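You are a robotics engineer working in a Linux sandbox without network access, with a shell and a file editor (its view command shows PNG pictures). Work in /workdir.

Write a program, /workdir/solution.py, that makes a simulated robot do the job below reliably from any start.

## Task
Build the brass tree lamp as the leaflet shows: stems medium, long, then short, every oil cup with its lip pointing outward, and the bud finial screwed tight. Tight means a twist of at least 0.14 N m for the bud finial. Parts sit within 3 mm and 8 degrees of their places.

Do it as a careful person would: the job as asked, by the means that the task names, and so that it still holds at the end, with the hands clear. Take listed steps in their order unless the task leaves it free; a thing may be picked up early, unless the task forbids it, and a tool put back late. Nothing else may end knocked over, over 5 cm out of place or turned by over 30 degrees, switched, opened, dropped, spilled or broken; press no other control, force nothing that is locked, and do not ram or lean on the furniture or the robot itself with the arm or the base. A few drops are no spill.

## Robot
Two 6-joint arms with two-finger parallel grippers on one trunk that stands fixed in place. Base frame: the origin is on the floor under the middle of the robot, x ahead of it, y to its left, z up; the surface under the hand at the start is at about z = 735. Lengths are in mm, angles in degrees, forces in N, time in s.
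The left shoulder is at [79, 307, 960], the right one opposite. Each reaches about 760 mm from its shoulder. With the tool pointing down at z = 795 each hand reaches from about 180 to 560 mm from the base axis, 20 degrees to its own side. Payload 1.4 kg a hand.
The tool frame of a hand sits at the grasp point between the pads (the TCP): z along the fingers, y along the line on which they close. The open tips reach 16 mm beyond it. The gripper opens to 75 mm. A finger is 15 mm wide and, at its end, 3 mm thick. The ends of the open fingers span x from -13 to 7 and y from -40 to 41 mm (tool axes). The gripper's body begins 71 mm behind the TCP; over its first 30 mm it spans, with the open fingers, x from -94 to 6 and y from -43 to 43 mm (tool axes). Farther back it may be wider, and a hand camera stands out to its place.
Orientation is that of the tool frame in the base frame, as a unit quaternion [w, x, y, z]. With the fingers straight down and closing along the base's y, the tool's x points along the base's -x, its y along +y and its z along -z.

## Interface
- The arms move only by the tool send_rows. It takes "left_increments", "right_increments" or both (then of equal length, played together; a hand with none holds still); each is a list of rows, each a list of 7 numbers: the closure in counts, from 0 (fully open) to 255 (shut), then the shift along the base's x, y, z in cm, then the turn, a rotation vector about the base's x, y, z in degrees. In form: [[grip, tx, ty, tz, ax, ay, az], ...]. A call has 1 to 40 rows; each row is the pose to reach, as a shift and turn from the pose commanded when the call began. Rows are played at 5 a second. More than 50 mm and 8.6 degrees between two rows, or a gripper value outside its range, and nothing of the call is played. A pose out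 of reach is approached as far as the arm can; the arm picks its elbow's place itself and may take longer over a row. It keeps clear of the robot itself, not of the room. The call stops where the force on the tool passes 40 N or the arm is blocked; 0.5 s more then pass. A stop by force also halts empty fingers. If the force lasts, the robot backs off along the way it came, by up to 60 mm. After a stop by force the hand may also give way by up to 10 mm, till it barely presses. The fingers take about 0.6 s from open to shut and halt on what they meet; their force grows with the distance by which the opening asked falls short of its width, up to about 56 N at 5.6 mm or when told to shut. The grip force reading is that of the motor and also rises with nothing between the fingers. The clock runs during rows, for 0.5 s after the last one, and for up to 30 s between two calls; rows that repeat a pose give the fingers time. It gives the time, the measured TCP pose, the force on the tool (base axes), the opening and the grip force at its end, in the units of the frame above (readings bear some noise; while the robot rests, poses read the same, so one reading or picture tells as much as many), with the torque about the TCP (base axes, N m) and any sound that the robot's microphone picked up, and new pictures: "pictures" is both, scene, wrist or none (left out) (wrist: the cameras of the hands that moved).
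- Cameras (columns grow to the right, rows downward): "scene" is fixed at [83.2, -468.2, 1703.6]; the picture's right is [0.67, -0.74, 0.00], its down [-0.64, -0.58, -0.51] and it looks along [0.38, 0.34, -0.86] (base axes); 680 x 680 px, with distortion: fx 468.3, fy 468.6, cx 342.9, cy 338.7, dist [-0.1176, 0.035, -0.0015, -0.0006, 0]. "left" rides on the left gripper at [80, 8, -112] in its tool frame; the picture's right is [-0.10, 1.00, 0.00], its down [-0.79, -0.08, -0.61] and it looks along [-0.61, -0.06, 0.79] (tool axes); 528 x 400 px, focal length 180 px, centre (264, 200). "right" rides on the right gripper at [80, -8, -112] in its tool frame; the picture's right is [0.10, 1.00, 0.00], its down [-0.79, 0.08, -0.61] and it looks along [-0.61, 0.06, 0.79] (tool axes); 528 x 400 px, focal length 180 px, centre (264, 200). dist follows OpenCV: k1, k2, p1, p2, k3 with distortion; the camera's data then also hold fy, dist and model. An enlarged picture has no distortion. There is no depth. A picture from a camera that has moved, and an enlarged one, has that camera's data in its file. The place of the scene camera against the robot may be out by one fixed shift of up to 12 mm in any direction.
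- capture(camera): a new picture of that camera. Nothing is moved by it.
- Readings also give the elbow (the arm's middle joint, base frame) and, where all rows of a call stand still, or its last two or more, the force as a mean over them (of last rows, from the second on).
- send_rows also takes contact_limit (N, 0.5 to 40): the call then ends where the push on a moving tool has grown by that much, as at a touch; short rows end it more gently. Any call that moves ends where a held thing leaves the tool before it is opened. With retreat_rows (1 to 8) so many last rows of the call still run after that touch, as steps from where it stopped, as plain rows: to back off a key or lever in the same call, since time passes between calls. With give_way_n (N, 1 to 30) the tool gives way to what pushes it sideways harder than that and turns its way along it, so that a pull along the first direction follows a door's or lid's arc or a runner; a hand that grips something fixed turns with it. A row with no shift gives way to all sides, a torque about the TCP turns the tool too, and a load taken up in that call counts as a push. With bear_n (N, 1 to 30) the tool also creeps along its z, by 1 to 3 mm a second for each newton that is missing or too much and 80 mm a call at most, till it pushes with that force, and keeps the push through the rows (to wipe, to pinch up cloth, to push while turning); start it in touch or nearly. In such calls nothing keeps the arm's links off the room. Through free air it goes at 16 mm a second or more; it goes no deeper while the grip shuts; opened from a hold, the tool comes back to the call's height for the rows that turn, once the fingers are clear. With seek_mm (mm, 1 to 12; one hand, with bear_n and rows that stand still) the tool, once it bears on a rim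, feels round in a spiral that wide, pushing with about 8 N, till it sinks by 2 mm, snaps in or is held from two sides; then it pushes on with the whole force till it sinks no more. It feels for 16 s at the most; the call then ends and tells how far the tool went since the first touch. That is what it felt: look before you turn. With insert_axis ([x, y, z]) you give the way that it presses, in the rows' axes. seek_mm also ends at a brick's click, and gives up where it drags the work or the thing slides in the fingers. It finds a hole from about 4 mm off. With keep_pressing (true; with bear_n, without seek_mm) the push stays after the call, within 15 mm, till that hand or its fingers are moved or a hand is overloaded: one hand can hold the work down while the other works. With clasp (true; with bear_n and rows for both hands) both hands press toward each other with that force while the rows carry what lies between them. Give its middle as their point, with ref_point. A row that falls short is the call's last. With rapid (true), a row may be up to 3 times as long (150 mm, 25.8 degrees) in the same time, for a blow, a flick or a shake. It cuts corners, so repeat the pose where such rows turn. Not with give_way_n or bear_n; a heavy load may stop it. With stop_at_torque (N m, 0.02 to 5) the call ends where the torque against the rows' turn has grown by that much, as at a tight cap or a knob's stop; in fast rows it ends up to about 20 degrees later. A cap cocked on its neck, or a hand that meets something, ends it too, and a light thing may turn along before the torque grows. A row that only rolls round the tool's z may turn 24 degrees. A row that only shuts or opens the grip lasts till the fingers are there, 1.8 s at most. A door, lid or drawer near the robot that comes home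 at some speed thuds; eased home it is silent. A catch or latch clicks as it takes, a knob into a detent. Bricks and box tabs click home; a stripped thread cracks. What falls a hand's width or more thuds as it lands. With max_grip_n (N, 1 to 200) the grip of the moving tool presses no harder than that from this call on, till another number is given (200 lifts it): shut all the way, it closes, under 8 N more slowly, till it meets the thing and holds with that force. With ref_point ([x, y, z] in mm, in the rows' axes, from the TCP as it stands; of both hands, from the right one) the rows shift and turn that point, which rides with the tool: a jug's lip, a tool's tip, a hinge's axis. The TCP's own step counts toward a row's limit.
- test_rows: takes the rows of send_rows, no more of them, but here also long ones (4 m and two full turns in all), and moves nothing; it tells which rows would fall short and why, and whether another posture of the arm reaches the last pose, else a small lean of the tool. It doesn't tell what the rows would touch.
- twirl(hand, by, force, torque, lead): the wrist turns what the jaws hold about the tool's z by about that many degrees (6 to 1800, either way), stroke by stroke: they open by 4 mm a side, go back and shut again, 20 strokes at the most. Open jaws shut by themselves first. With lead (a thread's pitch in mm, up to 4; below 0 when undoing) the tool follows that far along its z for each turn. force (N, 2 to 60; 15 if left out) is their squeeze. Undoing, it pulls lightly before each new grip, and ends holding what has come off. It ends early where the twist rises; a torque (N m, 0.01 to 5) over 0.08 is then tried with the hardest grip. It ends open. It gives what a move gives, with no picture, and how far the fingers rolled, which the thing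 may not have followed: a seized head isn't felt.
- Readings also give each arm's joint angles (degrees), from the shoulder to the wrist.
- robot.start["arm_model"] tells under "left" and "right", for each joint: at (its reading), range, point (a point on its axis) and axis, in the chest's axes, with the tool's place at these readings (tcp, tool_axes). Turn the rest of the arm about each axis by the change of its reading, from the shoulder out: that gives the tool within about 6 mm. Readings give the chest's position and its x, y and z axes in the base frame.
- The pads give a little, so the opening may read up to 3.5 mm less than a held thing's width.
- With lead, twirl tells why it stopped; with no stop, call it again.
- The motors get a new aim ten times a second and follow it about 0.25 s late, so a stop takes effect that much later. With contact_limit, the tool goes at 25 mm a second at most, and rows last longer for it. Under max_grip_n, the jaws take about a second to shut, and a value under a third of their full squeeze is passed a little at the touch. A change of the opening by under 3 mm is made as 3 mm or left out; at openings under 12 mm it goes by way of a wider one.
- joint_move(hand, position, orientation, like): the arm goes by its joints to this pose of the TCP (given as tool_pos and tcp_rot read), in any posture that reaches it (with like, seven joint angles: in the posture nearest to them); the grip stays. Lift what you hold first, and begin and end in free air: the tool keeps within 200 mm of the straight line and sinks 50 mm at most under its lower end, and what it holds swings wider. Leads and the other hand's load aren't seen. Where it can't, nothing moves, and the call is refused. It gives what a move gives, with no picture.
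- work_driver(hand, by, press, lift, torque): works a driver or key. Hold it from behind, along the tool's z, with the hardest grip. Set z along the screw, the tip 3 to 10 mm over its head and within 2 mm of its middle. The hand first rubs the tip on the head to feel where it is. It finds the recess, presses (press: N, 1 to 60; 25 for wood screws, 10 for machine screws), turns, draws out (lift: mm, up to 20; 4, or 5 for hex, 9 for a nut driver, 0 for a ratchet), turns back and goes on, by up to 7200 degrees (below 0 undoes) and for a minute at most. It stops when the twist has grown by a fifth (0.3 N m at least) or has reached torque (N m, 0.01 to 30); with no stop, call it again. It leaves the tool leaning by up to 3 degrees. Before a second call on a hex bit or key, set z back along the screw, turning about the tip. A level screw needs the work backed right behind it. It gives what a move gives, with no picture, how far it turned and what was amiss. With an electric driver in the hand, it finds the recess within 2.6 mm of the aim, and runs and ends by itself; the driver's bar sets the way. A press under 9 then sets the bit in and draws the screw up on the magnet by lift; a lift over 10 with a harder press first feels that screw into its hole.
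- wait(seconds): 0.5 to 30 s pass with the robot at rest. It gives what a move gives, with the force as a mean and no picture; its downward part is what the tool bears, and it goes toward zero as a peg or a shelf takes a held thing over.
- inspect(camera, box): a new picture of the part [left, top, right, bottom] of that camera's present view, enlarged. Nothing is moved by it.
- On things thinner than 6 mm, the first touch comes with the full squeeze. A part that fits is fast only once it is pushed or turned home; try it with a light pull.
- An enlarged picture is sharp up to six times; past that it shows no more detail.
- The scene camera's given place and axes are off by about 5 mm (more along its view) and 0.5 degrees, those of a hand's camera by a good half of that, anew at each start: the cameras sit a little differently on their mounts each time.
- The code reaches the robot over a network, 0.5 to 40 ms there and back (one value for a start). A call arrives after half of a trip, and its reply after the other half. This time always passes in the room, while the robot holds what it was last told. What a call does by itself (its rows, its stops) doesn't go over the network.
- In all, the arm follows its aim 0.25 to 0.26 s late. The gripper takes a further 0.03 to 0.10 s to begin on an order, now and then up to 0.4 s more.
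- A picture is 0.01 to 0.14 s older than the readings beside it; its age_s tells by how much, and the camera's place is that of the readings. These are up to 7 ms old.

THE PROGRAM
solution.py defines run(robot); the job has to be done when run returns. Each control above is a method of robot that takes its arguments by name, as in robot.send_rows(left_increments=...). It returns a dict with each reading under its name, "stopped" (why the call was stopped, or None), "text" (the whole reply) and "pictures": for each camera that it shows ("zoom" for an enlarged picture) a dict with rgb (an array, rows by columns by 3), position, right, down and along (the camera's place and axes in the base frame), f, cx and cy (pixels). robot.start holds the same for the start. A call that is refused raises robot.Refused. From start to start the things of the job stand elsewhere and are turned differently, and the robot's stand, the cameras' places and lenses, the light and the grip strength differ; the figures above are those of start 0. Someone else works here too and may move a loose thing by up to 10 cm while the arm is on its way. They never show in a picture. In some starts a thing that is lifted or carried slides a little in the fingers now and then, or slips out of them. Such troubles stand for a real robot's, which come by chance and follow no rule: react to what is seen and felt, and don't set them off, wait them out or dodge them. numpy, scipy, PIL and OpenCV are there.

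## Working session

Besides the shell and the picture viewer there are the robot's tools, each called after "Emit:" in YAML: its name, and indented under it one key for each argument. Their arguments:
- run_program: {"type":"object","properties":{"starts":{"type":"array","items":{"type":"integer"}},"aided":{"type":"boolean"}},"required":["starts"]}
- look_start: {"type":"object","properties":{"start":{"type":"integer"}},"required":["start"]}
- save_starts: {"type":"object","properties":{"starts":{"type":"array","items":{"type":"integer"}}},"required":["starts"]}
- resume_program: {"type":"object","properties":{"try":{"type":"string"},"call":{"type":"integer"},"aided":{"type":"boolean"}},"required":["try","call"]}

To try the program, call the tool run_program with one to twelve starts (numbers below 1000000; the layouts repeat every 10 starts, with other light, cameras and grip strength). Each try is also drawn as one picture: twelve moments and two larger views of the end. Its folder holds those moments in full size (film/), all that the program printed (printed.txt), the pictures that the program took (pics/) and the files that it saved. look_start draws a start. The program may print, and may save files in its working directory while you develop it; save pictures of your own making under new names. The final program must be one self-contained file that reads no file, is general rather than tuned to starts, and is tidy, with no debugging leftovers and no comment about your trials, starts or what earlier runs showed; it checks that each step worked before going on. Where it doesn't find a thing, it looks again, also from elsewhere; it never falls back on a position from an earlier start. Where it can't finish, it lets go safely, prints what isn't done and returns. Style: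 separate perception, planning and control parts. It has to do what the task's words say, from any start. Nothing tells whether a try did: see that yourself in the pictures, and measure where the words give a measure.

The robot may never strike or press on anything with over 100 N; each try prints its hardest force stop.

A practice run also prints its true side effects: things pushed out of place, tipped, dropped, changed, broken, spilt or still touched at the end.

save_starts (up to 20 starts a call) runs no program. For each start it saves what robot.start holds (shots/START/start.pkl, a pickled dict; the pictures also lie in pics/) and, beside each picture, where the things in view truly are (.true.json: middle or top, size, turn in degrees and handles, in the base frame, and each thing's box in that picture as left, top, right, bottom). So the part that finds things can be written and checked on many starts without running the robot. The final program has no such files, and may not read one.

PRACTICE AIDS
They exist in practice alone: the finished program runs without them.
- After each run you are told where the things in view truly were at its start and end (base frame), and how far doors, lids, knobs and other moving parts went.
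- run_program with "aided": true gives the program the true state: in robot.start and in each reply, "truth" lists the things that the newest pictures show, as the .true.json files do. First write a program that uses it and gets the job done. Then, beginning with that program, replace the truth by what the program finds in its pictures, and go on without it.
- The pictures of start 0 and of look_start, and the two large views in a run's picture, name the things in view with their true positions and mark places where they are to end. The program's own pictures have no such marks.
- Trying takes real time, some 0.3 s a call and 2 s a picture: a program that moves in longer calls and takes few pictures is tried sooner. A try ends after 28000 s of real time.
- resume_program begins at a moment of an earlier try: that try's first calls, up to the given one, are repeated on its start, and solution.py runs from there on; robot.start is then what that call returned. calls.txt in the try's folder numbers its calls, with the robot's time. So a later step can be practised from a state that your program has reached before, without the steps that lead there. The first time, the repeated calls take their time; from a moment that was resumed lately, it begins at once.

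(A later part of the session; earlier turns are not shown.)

View /workdir/runs/031_start152/film.png

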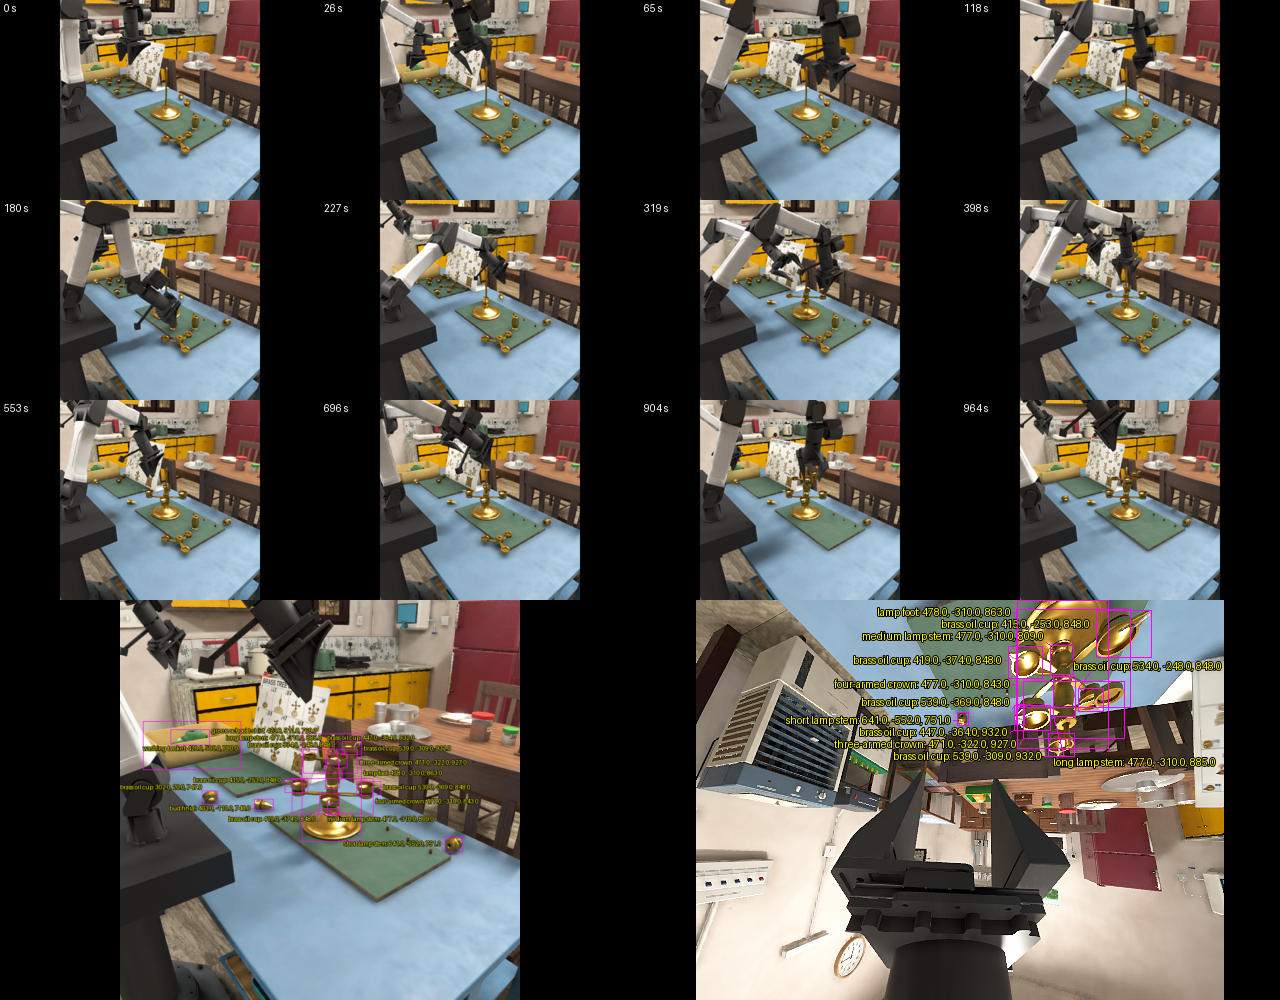

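View /tmp/a.png

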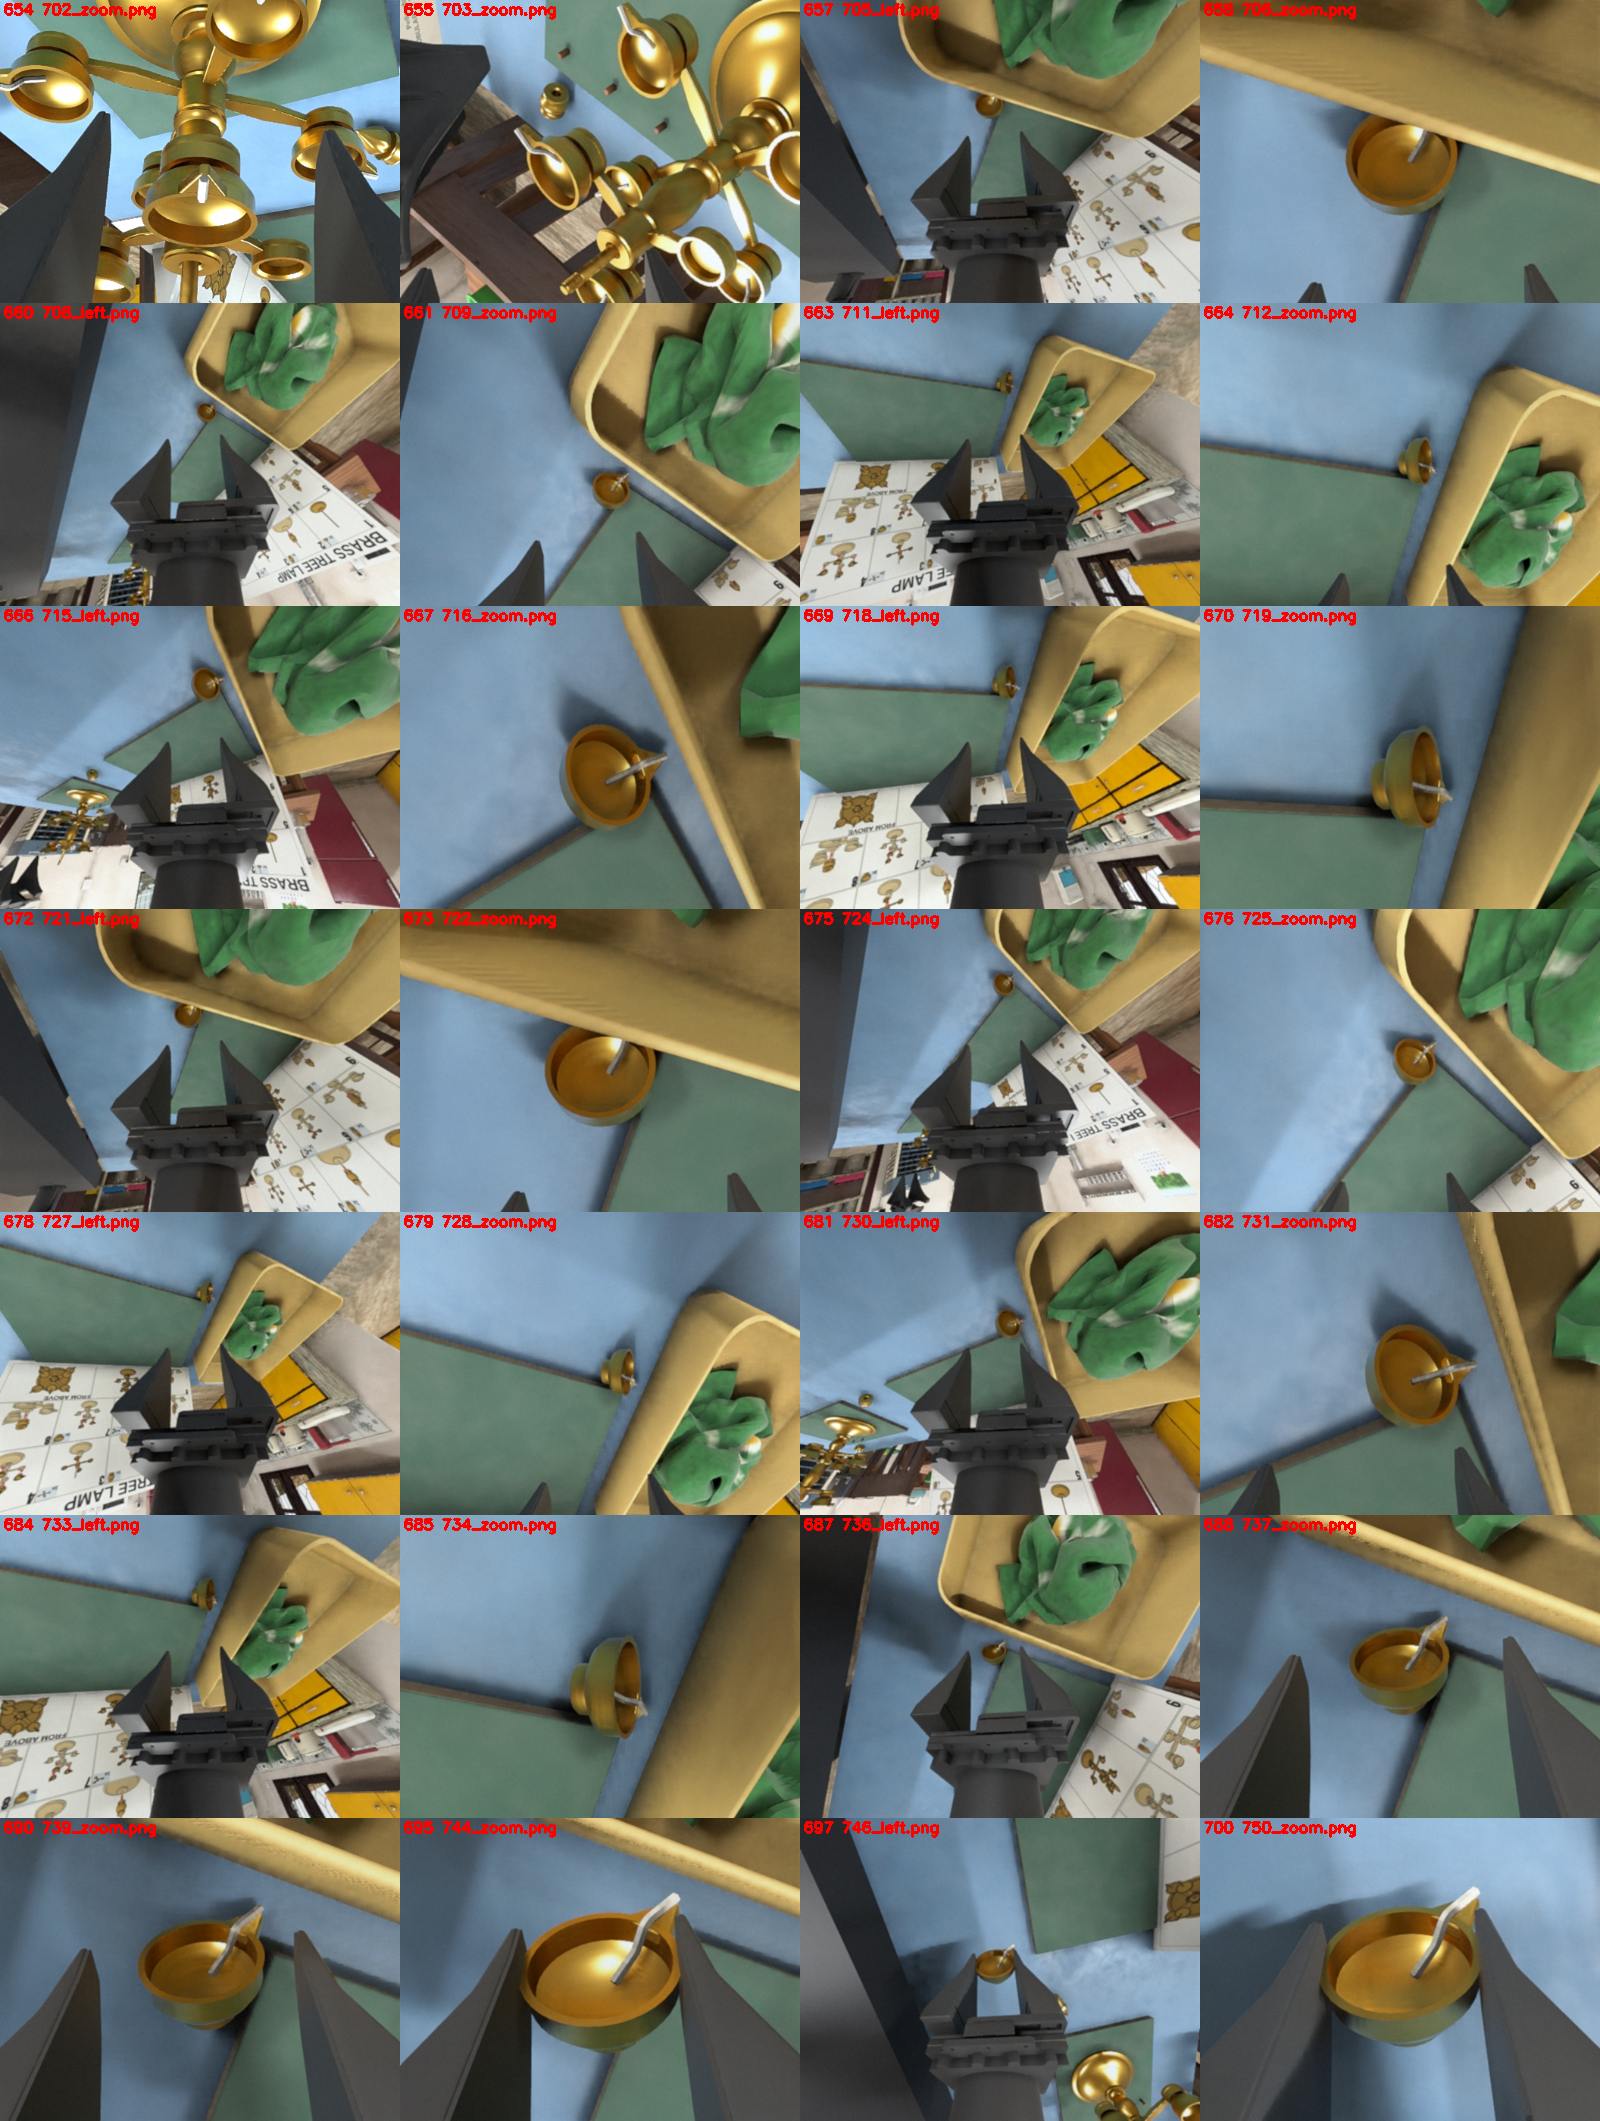

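```bash
cd /workdir && wc -l dev/src/* && cat dev/src/g_build.py
```

```text
   197 dev/src/a_geometry.py
   211 dev/src/b_models.py
   593 dev/src/c_vision.py
   548 dev/src/d_planning.py
   168 dev/src/e_control.py
   308 dev/src/f_job.py
   612 dev/src/g_build.py
    80 dev/src/y_debug.py
  2717 total
class Handling:
    """Takes loose parts and sets them down."""

    def __init__(self, shop):
        self.shop, self.scene = shop, shop.scene

    def sees(self, arm, part, radius, least_match=0.55):
        """Measures a loose part from where the arm is; tells whether it lies within the radius.

        One view tells little of its tilt, so that stays nearly as it was.
        """
        picture = self.shop.picture(arm, np.vstack([part.points + way for way in ring(radius, 0, 4)]))
        spread = resting_spread(part.pose, 1.5, 1.2 if part.kind is CUP else 3.0)
        seen = measured(picture, self.scene.settled(part), radius, spread, self.shop.brass(part), 180 * (radius > 8))
        log('look', part.kind.name, '%.2f' % seen.match, twist_between(part.pose, seen.pose))  #dbg
        if seen.match > least_match:
            part.pose = seen.pose
        return seen.match > least_match

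    def look_in_hand(self, arm):
        """Measures how the held part sits in the fingers."""
        load = arm.load
        picture = self.shop.picture(arm, np.vstack([load.points, load.points - 8 * UP]))
        load.pose = picture.eye.pose @ invert(arm.model.mount) @ arm.in_hand
        seen = measured(picture, load, 10, IN_HAND_SPREAD, self.shop.brass(), 15 * (load.kind is CUP))
        in_hand = arm.model.mount @ invert(picture.eye.pose) @ seen.pose
        log('in hand', load.kind.name, '%.2f' % seen.match, twist_between(arm.in_hand, in_hand), 'width %.1f' % arm.opening)  #dbg
        if seen.match > 0.45:
            arm.in_hand = in_hand

    def above_ground(self, tool, opening):
        """The tool pose, lifted a little if its fingertips would graze the table or a board."""
        tips = np.vstack([apply(tool @ finger, np.vstack(FINGER_SECTIONS[:2])) for finger in finger_poses(opening)])
        return shift(0, 0, np.clip(max(self.scene.support(tip) + 2 - tip[2] for tip in tips), 0, 4)) @ tool

    def take(self, move):
        """Takes a loose part and lifts it."""
        arm, part, shop = move.arm, move.part, self.shop
        kind, height = part.kind, hover_height(part.pose)
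        shop.last_seen = part.middle
        arm.set_opening(move.opening)
        shop.travel(arm, raised(part.pose @ move.grasp, height))
        overview = shop.learn_posture(arm)
        if not self.sees(arm, part, 15):
            shop.lose(part)
            raise Setback(f"the {kind.name} is not where it was")
        shop.mind_strays(overview)
        obstacles, pose = self.scene.obstacles(part), self.scene.settled(part).pose
        if best_placing(arm.model, obstacles, pose[None], invert(move.grasp), move.opening, [height]) is None:
            raise Setback(f"the {kind.name} needs another grasp")
        above = shift(0, 0, kind.radius + 8 if not kind.reach else 35)
        arm.slide(above @ part.pose @ move.grasp)
        if not self.sees(arm, part, 5, least_match=0.4):
            shop.lose(part)
            raise Setback(f"the {kind.name} is not under the hand")
        tool = self.above_ground(part.pose @ move.grasp, move.opening)
        arm.slide(above @ tool)
        if arm.slide(tool, speed=40, contact_limit=14) and norm(arm.tool[:3, 3] - tool[:3, 3]) > 5:
            raise Setback(f"the fingers met something on the way to the {kind.name}")
        in_hand = invert(arm.tool) @ part.pose
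        arm.shut(CARRY_SQUEEZE)
        log('gripped', kind.name, 'width %.1f of %.1f' % (arm.opening, move.width), twist_between(tool, arm.tool))  #dbg
        if abs(arm.opening - move.width) > 5:
            shop.lose(part)
            arm.open(move.opening)
            raise Setback(f"the fingers did not close on the {kind.name}")
        self.scene.loose.remove(part)
        off_centre = apply(in_hand @ move.grasp, GRIP_POINT[None])[0, 1]
        arm.held, arm.in_hand, arm.taken_from = kind, shift(0, -off_centre, 0) @ in_hand, part.pose
        arm.slide(raised(arm.tool, height))
        self.look_in_hand(arm)

    def set_down(self, arm, poses, falls=False):
        """Stands or lays the held part at the handiest of the poses; gives it, if it is then seen to rest so."""
        kind, opening, shop = arm.held, min(arm.opening + 16, MAX_OPENING), self.shop
        pose = best_placing(arm.model, self.scene.obstacles(), poses, arm.in_hand, opening)
        if pose is None:
            raise Setback(f"no way to set the {kind.name} down")
        shop.travel(arm, raised(pose @ invert(arm.in_hand), HOVER_Z))
        shop.mind_strays(shop.learn_posture(arm))
        if any(cdist(stray, apply(pose, kind.points)).min() < 5 for stray in self.scene.strays) or \
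                best_placing(arm.model, self.scene.obstacles(), pose[None], arm.in_hand, opening) is None:
            raise Setback(f"the spot for the {kind.name} is not free")
        for height in (45, 14):
            tool = shift(0, 0, height) @ pose @ invert(arm.in_hand)
            if arm.slide(tool) or norm((arm.tool - tool)[:3, 3]) > 6:
                raise Setback(f"something is in the way of the {kind.name}")
        self.look_in_hand(arm)
        pose = nearest_equal(kind, pose, arm.load.pose)
        arm.slide(shift(0, 0, 8) @ pose @ invert(arm.in_hand), speed=40)
        arm.slide(shift(0, 0, -1) @ pose @ invert(arm.in_hand), speed=20)
        arm.relax()
        show_now(self.shop, arm, 'down')  #dbg
        part = Body.of(kind, pose)
        arm.open(opening)
        arm.slide(raised(arm.tool, HOVER_Z))
        self.scene.loose.append(part)
        if falls or not self.sees(arm, part, 12, least_match=0.5):
            shop.lose(part)
            shop.search(kind)
            return None
        return part

    def put_down(self, arm):
        """Gets rid of the held part at any free spot: upright, or as it lay before, or else as level as may be."""
        kind, obstacles, anyhow = arm.held, self.scene.obstacles(), LEVEL_GRIPS @ arm.in_hand
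        spots = list(itertools.islice(free_spots(self.scene, obstacles, kind, [arm], 25), 4))
        steady = (np.eye(4), turn("y", 180.0 * kind.reversible), arm.taken_from)
        options = [(turn("z", AROUND) @ attitude, False) for attitude in steady]
        options += [(anyhow[tilt_of(anyhow) < most], True) for most in (10, 20, 40, 181)]
        for attitudes, falls in options:
            if spots and len(attitudes):
                poses = np.concatenate([resting_at(kind, attitudes, spot + 2 * falls * UP) for spot in spots])
                if best_placing(arm.model, obstacles, poses, arm.in_hand, arm.opening + 16) is not None:
                    return self.set_down(arm, poses, falls)
        return self.set_down(arm, arm.taken_from[None])

    def fetch(self, parts, goal_costs, early=False):
        """Brings the handiest of the parts toward the builder's hand, by way of stops; tells whether it is there.

        early: the part is only to be brought to a stop.
        """
        name, shop = parts[0].kind.name, self.shop
        for _ in range(6):
            moves = [plan_move(self.scene, part, goal_costs, shop.builder, shop.helper, early) for part in parts]
            move = min(filter(None, moves), key=lambda move: move.cost, default=None)
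            move = move or plan_clearing(self.scene, parts[0], shop.builder, shop.helper)
            if move is None:
                for part in parts:
                    shop.lose(part)
                raise Setback(f"no way to take the {name}")
            log('MOVE', describe(move, move.part))  #dbg
            self.scene.failed_grasps.append(move.part.pose @ move.grasp)
            self.take(move)
            self.scene.failed_grasps.pop()
            if move.stop is None:
                return True
            moved = self.set_down(move.arm, move.part.kind.equals(move.stop), move.falls)
            if moved is None or (early and move.part in parts):
                return False
            parts = [moved] if move.part in parts else parts
        raise Setback(f"the {name} does not come to stand")


class Fitting:
    """Puts the part that the builder holds in its place on the lamp, and checks it there."""

    def __init__(self, shop, handling):
        self.shop, self.scene, self.handling = shop, shop.scene, handling
        self.builder, self.helper = shop.builder, shop.helper
        self.side_view = self.shaken = False
        self.unchecked = None

    def watch(self, target):
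        """Brings the helper's camera to look across the builder's line of sight."""
        sight = bearing(target - self.builder.model.camera(self.builder.joints)[:3, 3])
        across = np.clip(wrap(sight + 160, 180) - 70, -110, -30)
        self.side_view = self.shop.view(self.helper, target, across, 50, 260, beside_other=True)

    def sight(self, base, place, part=None):
        """Measures a part, or else the held one, and the base that it goes on, as the builder's camera sees them."""
        builder, shop = self.builder, self.shop
        points = np.vstack([(part or builder.load).points, ring(30, -35, 8) + (base.pose @ place)[:3, 3]])
        pictures = [shop.picture(builder, points)]
        tool = pictures[0].eye.pose @ invert(builder.model.mount)
        seen = Body.of(base.kind, base.pose, (1.5, 1.5, 4, 3, 3, 2) if base.kind.reach else (0.4, 0.4, 3, 3, 3, 2))
        stems = [stem for stem in self.scene.fitted if base.kind is FOOT and stem.kind.reversible and stem is not part]
        for stem in stems:
            seen.pieces = seen.pieces + [apply(invert(base.pose) @ stem.pose, piece) for piece in stem.pieces]
        clutter = shop.brass(base, part, *stems)
        if part is None:
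            load = Body.of(builder.held, tool @ builder.in_hand, IN_HAND_SPREAD)
        else:
            load = Body.of(part.kind, part.pose, (3, 3, 6, 3, 3, 2))
        way = shift(image_shift(pictures[0], seen, 8, clutter + [load]))
        seen.pose, load.pose = way @ seen.pose, way @ load.pose if part else load.pose
        fit(pictures, [load, seen], (12, 8, 5), clutter)
        if part and part.kind.folds:
            load.pose = load.pose @ best_turn(pictures, load, clutter + [seen])
        if self.side_view:
            pictures.append(shop.picture(self.helper, points, (0.3, 0.3, 0.3, 5, 5, 5)))
            align_side_view(pictures[1], seen, load, pictures[0].eye, clutter)
        fit(pictures, [load, seen], (8, 6, 4, 3, 3), clutter)
        if part is None:
            log('sight %.2f %.2f' % (load.match, seen.match), twist_between(builder.in_hand, invert(tool) @ load.pose))  #dbg
            builder.in_hand = invert(tool) @ load.pose
        return load, seen

    def line_up(self, base, place):
        """Steers the held part to the place by sight; gives the base as it was seen."""
        builder, kind = self.builder, self.builder.held
        for tolerance in (0, 1.0, 1.3, 1.6, 2.0, 2.5):
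            load, seen = self.sight(base, place)
            if min(load.match, seen.match) < 0.35:
                raise Setback(f"the {kind.name} and its place are not to be seen")
            goal = seen.pose @ place
            if not kind.folds:
                goal = shift(goal[:3, 3] - load.pose[:3, 3]) @ aligned(load.pose, goal[:3, 2])
            error = twist_between(load.pose, goal)
            log('line up', error, 'base', twist_between(base.pose, seen.pose))  #dbg
            step = error * (0.6 if tolerance else 1.0)
            step[5] *= not tolerance or abs(error[5]) > 3
            tool = nudge(builder.load.pose, step) @ invert(builder.in_hand)
            builder.shift_aim(twist_between(builder.tool, tool), 15)
            if norm(error[3:5]) < tolerance and norm(error[:3]) < 1.5 * tolerance:
                return seen
        raise Setback(f"the {kind.name} does not line up")

    def insert(self, base, place, depth, slack):
        """Lines the held part up at a place, given in the frame of the base, and lowers it by the depth.

        It may fall short of that by the slack. Gives the base as it was seen.
        """
        builder, goal = self.builder, base.pose @ place
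        self.shop.travel(builder, shift(0, 0, 22) @ goal @ invert(builder.in_hand))
        self.handling.look_in_hand(builder)
        builder.slide(shift(0, 0, 6) @ goal @ invert(builder.in_hand), 40)
        self.watch(goal[:3, 3])
        for _ in range(3):
            seen = self.line_up(base, place)
            down = -seen.pose[:3, 2]
            way = depth + (seen.pose @ place - builder.load.pose)[:3, 3] @ down
            went = builder.push(down * (way + 1), 18)
            log('inserted %.1f of %.1f' % (went, way))  #dbg
            show_now(self.shop, builder, 'entered')  #dbg
            if went > way - slack:
                return seen
            builder.push(-down * (way + 1), 30)
        raise Setback(f"the {builder.held.name} does not go into its place")

    def over_rod(self, kind):
        """The heights through which the hand lowers a part down the rod."""
        top = self.scene.foot.pose[2, 3] + ROD_HEIGHT + kind.grip_height
        return [top + 30, top - 20, top - 70]

    def start_on_rod(self, depth, slack):
        """Brings the held part by the depth over the rod's end; gives the way down the rod."""
        builder, scene, kind = self.builder, self.scene, self.builder.held
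        seat = best_placing(builder.model, scene.obstacles(), kind.equals(scene.seat(kind)), builder.in_hand,
                            builder.opening + 16, self.over_rod(kind))
        if seat is None:
            raise Setback(f"the {kind.name} does not sit well in the fingers")
        if seat[2, 2] < 0:
            seat, builder.in_hand = seat @ kind.flip, builder.in_hand @ kind.flip
        place = invert(scene.foot.pose) @ seat
        place[2, 3] = ROD_HEIGHT + HOVER_GAP
        self.unchecked = scene.foot, Body.of(kind, scene.seat(kind))
        if kind is FINIAL:
            self.unchecked[1].pose = scene.foot.pose @ shift(0, 0, ROD_HEIGHT - depth)
        return -self.insert(scene.foot, place, HOVER_GAP + depth, slack).pose[:3, 2]

    def release(self):
        """Lets the held part go in its place, backs off and checks it."""
        base, part = self.unchecked
        self.builder.relax()
        show_now(self.shop, self.builder, 'seated')  #dbg
        self.builder.open(self.builder.opening + 16)
        self.scene.fitted.append(part)
        self.shop.withdraw(self.builder)
        if not self.check(base, part):
            self.unchecked = base, part
            raise Setback(f"the {part.kind.name} did not stay in its place")

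    def thread(self):
        """Slides the held stem or crown down the rod."""
        builder, seat = self.builder, self.scene.seat(self.builder.held)
        down = self.start_on_rod(14, 4.0)
        for short, speed in ((16, 50), (4, 18)):
< truncated lines 279-307 >
...+ azimuth, 35 if part.kind is CUP else 50, 190):
                    continue
            seen, under = self.sight(base, place, part)
            log('CHECK', part.kind.name, '%.2f %.2f' % (seen.match, under.match), twist_between(place, invert(under.pose) @ seen.pose), 'base', twist_between(base.pose, under.pose))  #dbg
            if seen.match > 0.55:
                yield base.pose @ invert(under.pose) @ seen.pose if under.match > 0.5 else seen.pose

    def check(self, base, part, from_here=True):
        """Tells whether a fitted part sits well. One that does not counts as loose or, if unseen, as missing."""
        scene, pose = self.scene, None
        for pose in self.sightings(base, part, from_here):
            if sits_well(part, pose):
                if part.kind.reach:
                    scene.move_crown(part, pose[:3, :3])
                self.unchecked = None
                return True
        scene.fitted.remove(part)
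        self.shop.last_seen, self.unchecked = part.middle, None
        if pose is not None and part.kind is CUP:
            scene.loose.append(Body.of(CUP, pose))
        return False

    def review(self):
        """After a setback at the lamp: finds the foot again, and looks whether the part has dropped into its place."""
        base, part = self.unchecked
        offset = invert(base.pose) @ part.pose
        self.shop.find_foot()
        part.pose = base.pose @ offset
        if part not in self.scene.fitted and part.kind in self.shop.missing():
            self.scene.fitted.append(part)
        if part in self.scene.fitted:
            self.check(base, part, from_here=False)
        self.unchecked = None

    def review_cups(self):
        """After a part has fallen on the lamp: looks whether the cups are still in their places."""
        self.shaken = False
        for crown in list(self.scene.fitted):
            for cup in filter(None, self.scene.cups_on(crown)):
                self.check(crown, cup, from_here=False)


class Screwing:
    """Screws the finial down the rod, stroke by stroke."""

    def __init__(self, shop, fitting):
        self.shop, self.scene, self.builder, self.fitting = shop, shop.scene, shop.builder, fitting
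        self.loaded_steps = 0
        self.finial = self.axis = self.midway = None

    def start(self):
        """Rests the held finial on the rod's end and gives it a first turn, so that the thread takes."""
        builder, fitting = self.builder, self.fitting
        fitting.start_on_rod(THREAD_LEAD_IN, 3.0)
        builder.relax()
        builder.push(-UP, 18)
        fitting.side_view = False
        self.shop.park(self.shop.helper)
        point, aim = builder.load.pose[:3, 3], builder.model.tool(builder.aim)
        forward, _ = turning_range(builder.model, self.scene.obstacles(), aim, point, builder.opening + 16)
        log('first stroke', forward, _)  #dbg
        builder.swing(point, max(forward, -45), 0.5)
        fitting.release()

    def sight(self):
        """The way from where the finial is thought to be to where it is seen, and the gap under it."""
        stem, finial = self.scene.on_rod(SHORT), self.finial
        seen, under = self.fitting.sight(stem, invert(stem.pose) @ finial.pose, finial)
        log('finial seen %.2f %.2f' % (seen.match, under.match), (seen.pose - finial.pose)[:3, 3], 'gap %.1f' % (seen.pose[2, 3] - under.pose[2, 3] - SHORT.height))  #dbg
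        if seen.match < 0.4:
            self.fitting.unchecked = self.scene.foot, finial
            raise Setback("the finial is not to be seen on the rod")
        return (seen.pose - finial.pose)[:3, 3], seen.pose[2, 3] - under.pose[2, 3] - SHORT.height

    def approach(self, obstacles):
        """Brings the open hand round the finial, midway between the ends of a stroke."""
        builder = self.builder
        self.shop.park(self.shop.helper)
        tool = plan_screwing(builder.model, obstacles, self.finial, SCREW_OPENING)
        builder.set_opening(SCREW_OPENING + 10)
        self.shop.travel(builder, shift(clear_way(builder.model, obstacles, tool, SCREW_OPENING)) @ tool)
        builder.slide(tool, 60)
        way, _ = self.sight()
        self.midway, self.axis = shift(way) @ tool, self.finial.pose[:3, 3] + way + FINIAL.grip_height * UP

    def let_go(self, angle):
        """Opens the hand and swings it round the finial, till it stands at that angle from midway."""
        builder = self.builder
        builder.open(SCREW_OPENING)
        builder.swing(self.axis, angle - wrap(bearing(builder.tool[:3, 1]) - bearing(self.midway[:3, 1])))
        builder.slide(turn_about(self.axis, angle) @ self.midway, 30)

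    def grip(self, angle):
        self.let_go(angle)
        self.builder.shut(SCREW_SQUEEZE)
        checkpoint(self.assembly, 'stroke')  #dbg
        if abs(self.builder.opening - FINIAL.grip_width) > 4:
            self.fitting.unchecked = self.scene.foot, self.finial
            raise Setback("the fingers did not close on the finial")

    @property
    def way_left(self):
        return self.finial.pose[2, 3] - self.scene.seat(FINIAL)[2, 3]

    def stroke(self, first, last, **options):
        """Turns the finial from one angle of the hand to another; tells whether a rising twist stopped that.

        The soft arm follows the rod, so the way that the hand takes tells where the rod truly is.
        """
        builder, sink = self.builder, THREAD_PITCH * (first - last) / 360
        self.grip(first)
        start = builder.tool
        stopped = builder.swing(self.axis, last - first, sink + 0.4, **options)
        log('stroke', first, last, stopped and 'STOP', builder.lag, builder.reading('moment'), 'felt', (pivot_of(start, builder.tool, self.axis) - self.axis)[:2], 'left %.1f' % self.way_left, 'w %.1f' % builder.opening)  #dbg
        if stopped and "torque" not in stopped:
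            raise Setback(f"the hand stopped in a stroke: {stopped}")
        if not stopped:
            down = shift(0, 0, -min(sink, self.way_left))
            self.finial.pose, self.midway = down @ self.finial.pose, down @ self.midway
            self.axis += min(abs(first - last) / 150, 0.7) * (pivot_of(start, builder.tool, self.axis) - self.axis)
        return bool(stopped)

    def is_down(self):
        """Whether the finial has been turned far enough to be on the stem, or is seen to be."""
        if self.way_left < 3:
            return True
        self.let_go(0)
        return self.sight()[1] < 3.5

    def pull_tight(self, first, last):
        """Turns on in small steps till the twist is well over what is asked; tells whether it came to that.

        At not much more the pads slip and the loose foot turns, so the aim comes down as the steps add up.
        """
        twists = []
        self.grip(first)
        for _ in range(int(min(first - last, 60) / 3)):
            self.builder.swing(self.axis, -3.0)
            twists.append(self.builder.twist)
            log('  twist', self.builder.lag, self.builder.reading('moment'), 'w %.1f' % self.builder.opening, '%.2f' % twists[-1])  #dbg
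            self.loaded_steps += twists[-1] > 0.1
            aim = np.interp(self.loaded_steps, (8, 15), (AIMED_TWIST, LEAST_TWIST))
            if len(twists) > 5 and np.mean(twists[-3:]) > aim:
                return True
        return False

    def screw_down(self, obstacles):
        """Makes strokes till the finial is tight. One that binds before it is down has started askew, and is undone."""
        for number in range(MOST_STROKES):
            forward, back = turning_range(self.builder.model, obstacles, self.midway, self.axis, SCREW_OPENING)
            if back - forward < 30:
                raise Setback("there is no room to turn the finial")
            if not self.stroke(back if number or forward > -30 else 0, forward, stop_at_torque=SEATING_TORQUE):
                continue
            if not self.is_down():
                for _ in range(2):
                    self.stroke(forward, back)
            elif self.pull_tight(back, forward):
                return
        raise Setback("the finial does not come tight")

    def tighten(self):
        self.finial, self.fitting.side_view = self.scene.on_rod(FINIAL), False
        obstacles = self.scene.obstacles(self.finial)
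        self.approach(obstacles)
        try:
            self.screw_down(obstacles)
        finally:
            self.let_go(0)
            self.shop.withdraw(self.builder)


class Assembly:
    """Goes through the leaflet's steps, and picks up the thread after each setback."""

    def __init__(self, robot):
        self.shop = Workshop(robot)
        self.scene, self.builder = self.shop.scene, self.shop.builder
        self.handling = Handling(self.shop)
        self.fitting = Fitting(self.shop, self.handling)
        self.screwing = Screwing(self.shop, self.fitting)
        self.screwing.assembly = self  #dbg
        self.surveyed = self.tight = False
        self.tries = 0

    def look_round(self):
        self.shop.get_bearings()
        self.shop.survey()
        self.surveyed = True

    def loose(self, kind):
        """The loose parts of a kind; missing ones are searched for first."""
        self.shop.search(kind)
        parts = [part for part in self.scene.loose if part.kind is kind]
        if not parts:
            raise Setback(f"no {kind.name} is to be found")
        return parts

    def rod_costs(self, kind):
        scene = self.scene
        return fitting_costs(self.builder.model, scene.obstacles(), kind, scene.seat(kind), self.fitting.over_rod(kind))

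    def clear_behind(self):
        """Brings forward the parts to which the growing lamp would bar the way."""
        for kind in STACK[2:]:
            part = self.loose(kind)[0]
            if self.shop.arm_for(part.middle) is self.builder:
                now, later = (picking_costs(self.builder.model, scene, part)[0].min()
                              for scene in (self.scene, self.scene.finished()))
                log('behind', part.kind.name, now, later)  #dbg
                if later >= now + 2:
                    self.handling.fetch([part], self.rod_costs(kind), early=True)

    def stack(self, kind):
        if kind is LOWER_CROWN and self.tries < MOST_TRIES / 2:
            self.clear_behind()
        if self.handling.fetch(self.loose(kind), self.rod_costs(kind)):
            (self.screwing.start if kind is FINIAL else self.fitting.thread)()

    def hang_cup(self, crown):
        """Fills the farthest free socket; a cup that sits badly in one is set right first."""
        scene, cups = self.scene, self.loose(CUP)
        free = [socket for socket, cup in zip(sockets_of(crown), scene.cups_on(crown)) if cup is None]
        socket = max(free, key=lambda socket: norm(socket[:3, 3] - self.builder.model.shoulder[:3, 3]))
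        for stray, near in itertools.product(cups, free):
            if norm(stray.middle - near[:3, 3]) < 40:
                socket, cups = near, [stray]
                self.fitting.unchecked = crown, Body.of(CUP, socket)
        costs = fitting_costs(self.builder.model, scene.obstacles(cups[0]), CUP, socket, [hover_height(socket)])
        if self.handling.fetch(cups, costs):
            self.fitting.seat_cup(crown, socket)

    def tighten(self):
        self.screwing.tighten()
        self.tight = True

    def steps_left(self):
        """The steps that are not done, in their order, as (description, action)."""
        if not self.surveyed:
            yield "finding the parts", self.look_round
        for kind in STACK:
            part = self.scene.on_rod(kind)
            if part is None:
                yield f"fitting the {kind.name}", functools.partial(self.stack, kind)
            for _ in range(self.scene.cups_on(part).count(None) if part else kind.folds):
                yield f"setting a cup on the {kind.name}", functools.partial(self.hang_cup, part)
        if not self.tight:
            yield "tightening the finial", self.tighten

    def free_hands(self):
        """Brings both hands, empty, into free air. A part that is on the rod already is let go there."""
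        shop, scene = self.shop, self.scene
        for arm in shop.arms:
            if arm.closure == 255 and (not arm.held or scene.round_rod(arm.load)):
                shop.last_seen = arm.tool[:3, 3]
                self.fitting.shaken |= not arm.held and scene.near_rod(shop.last_seen, 130)
                arm.open(arm.opening + 16)
            if grip_z(arm.tool) < HOVER_Z - 5 and not scene.near_rod(arm.tool[:3, 3]):
                arm.slide(raised(arm.tool, HOVER_Z))
            elif not arm.held and scene.obstacles().clearance(arm.shells(arm.joints[None]))[0] < 10:
                shop.withdraw(arm)
            if arm.held:
                self.handling.put_down(arm)

    def take_step(self, action):
        """Clears up after any setback, with a fresh survey now and then, and goes on with the action."""
        if self.surveyed:
            self.free_hands()
            self.shop.examine_strays()
            if self.tries and self.tries % 4 == 0 and self.scene.on_rod(FINIAL) is None:
                self.shop.survey()
        if self.fitting.unchecked:
            self.fitting.review()
        elif self.fitting.shaken:
            self.fitting.review_cups()
        else:
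            action()

    def build(self):
        """Works till the lamp is done, or till many tries in a row bring it no farther."""
        fewest = np.inf
        while steps := list(self.steps_left()):
            fewest, self.tries = min(fewest, len(steps)), 0 if len(steps) < fewest else self.tries + 1
            if self.tries > MOST_TRIES:
                return
            description, action = steps[0]
            checkpoint(self, description)  #dbg
            attempt(description, self.take_step, action)

    def leave(self):
        """Lets go of whatever is held and takes both hands away from the lamp."""
        if not attempt("letting go", self.free_hands):
            attempt("letting go", self.free_hands)
        for arm in self.shop.arms:
            attempt("taking the hands away", self.shop.park, arm)


def attempt(description, action, *arguments):
    """Tells whether the action worked out. A computation that fails on an odd picture is a setback like any other."""
    try:
        action(*arguments)
    except Exception as setback:
        print(f"Setback in {description}: {setback}")
        log('SETBACK', setback, '' if isinstance(setback, Setback) else 'CRASH ' + traceback.format_exc())  #dbg
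        return False
    return True


def run(robot):
    robot = Spy(robot)  #dbg
    assembly = Assembly(robot)
    assembly = resumed(robot, assembly)  #dbg
    assembly.build()
    assembly.leave()
    undone = list(dict.fromkeys(description for description, _ in assembly.steps_left()))
    print("Not done: " + "; ".join(undone) if undone else "The lamp is built and the finial is tight.")
```

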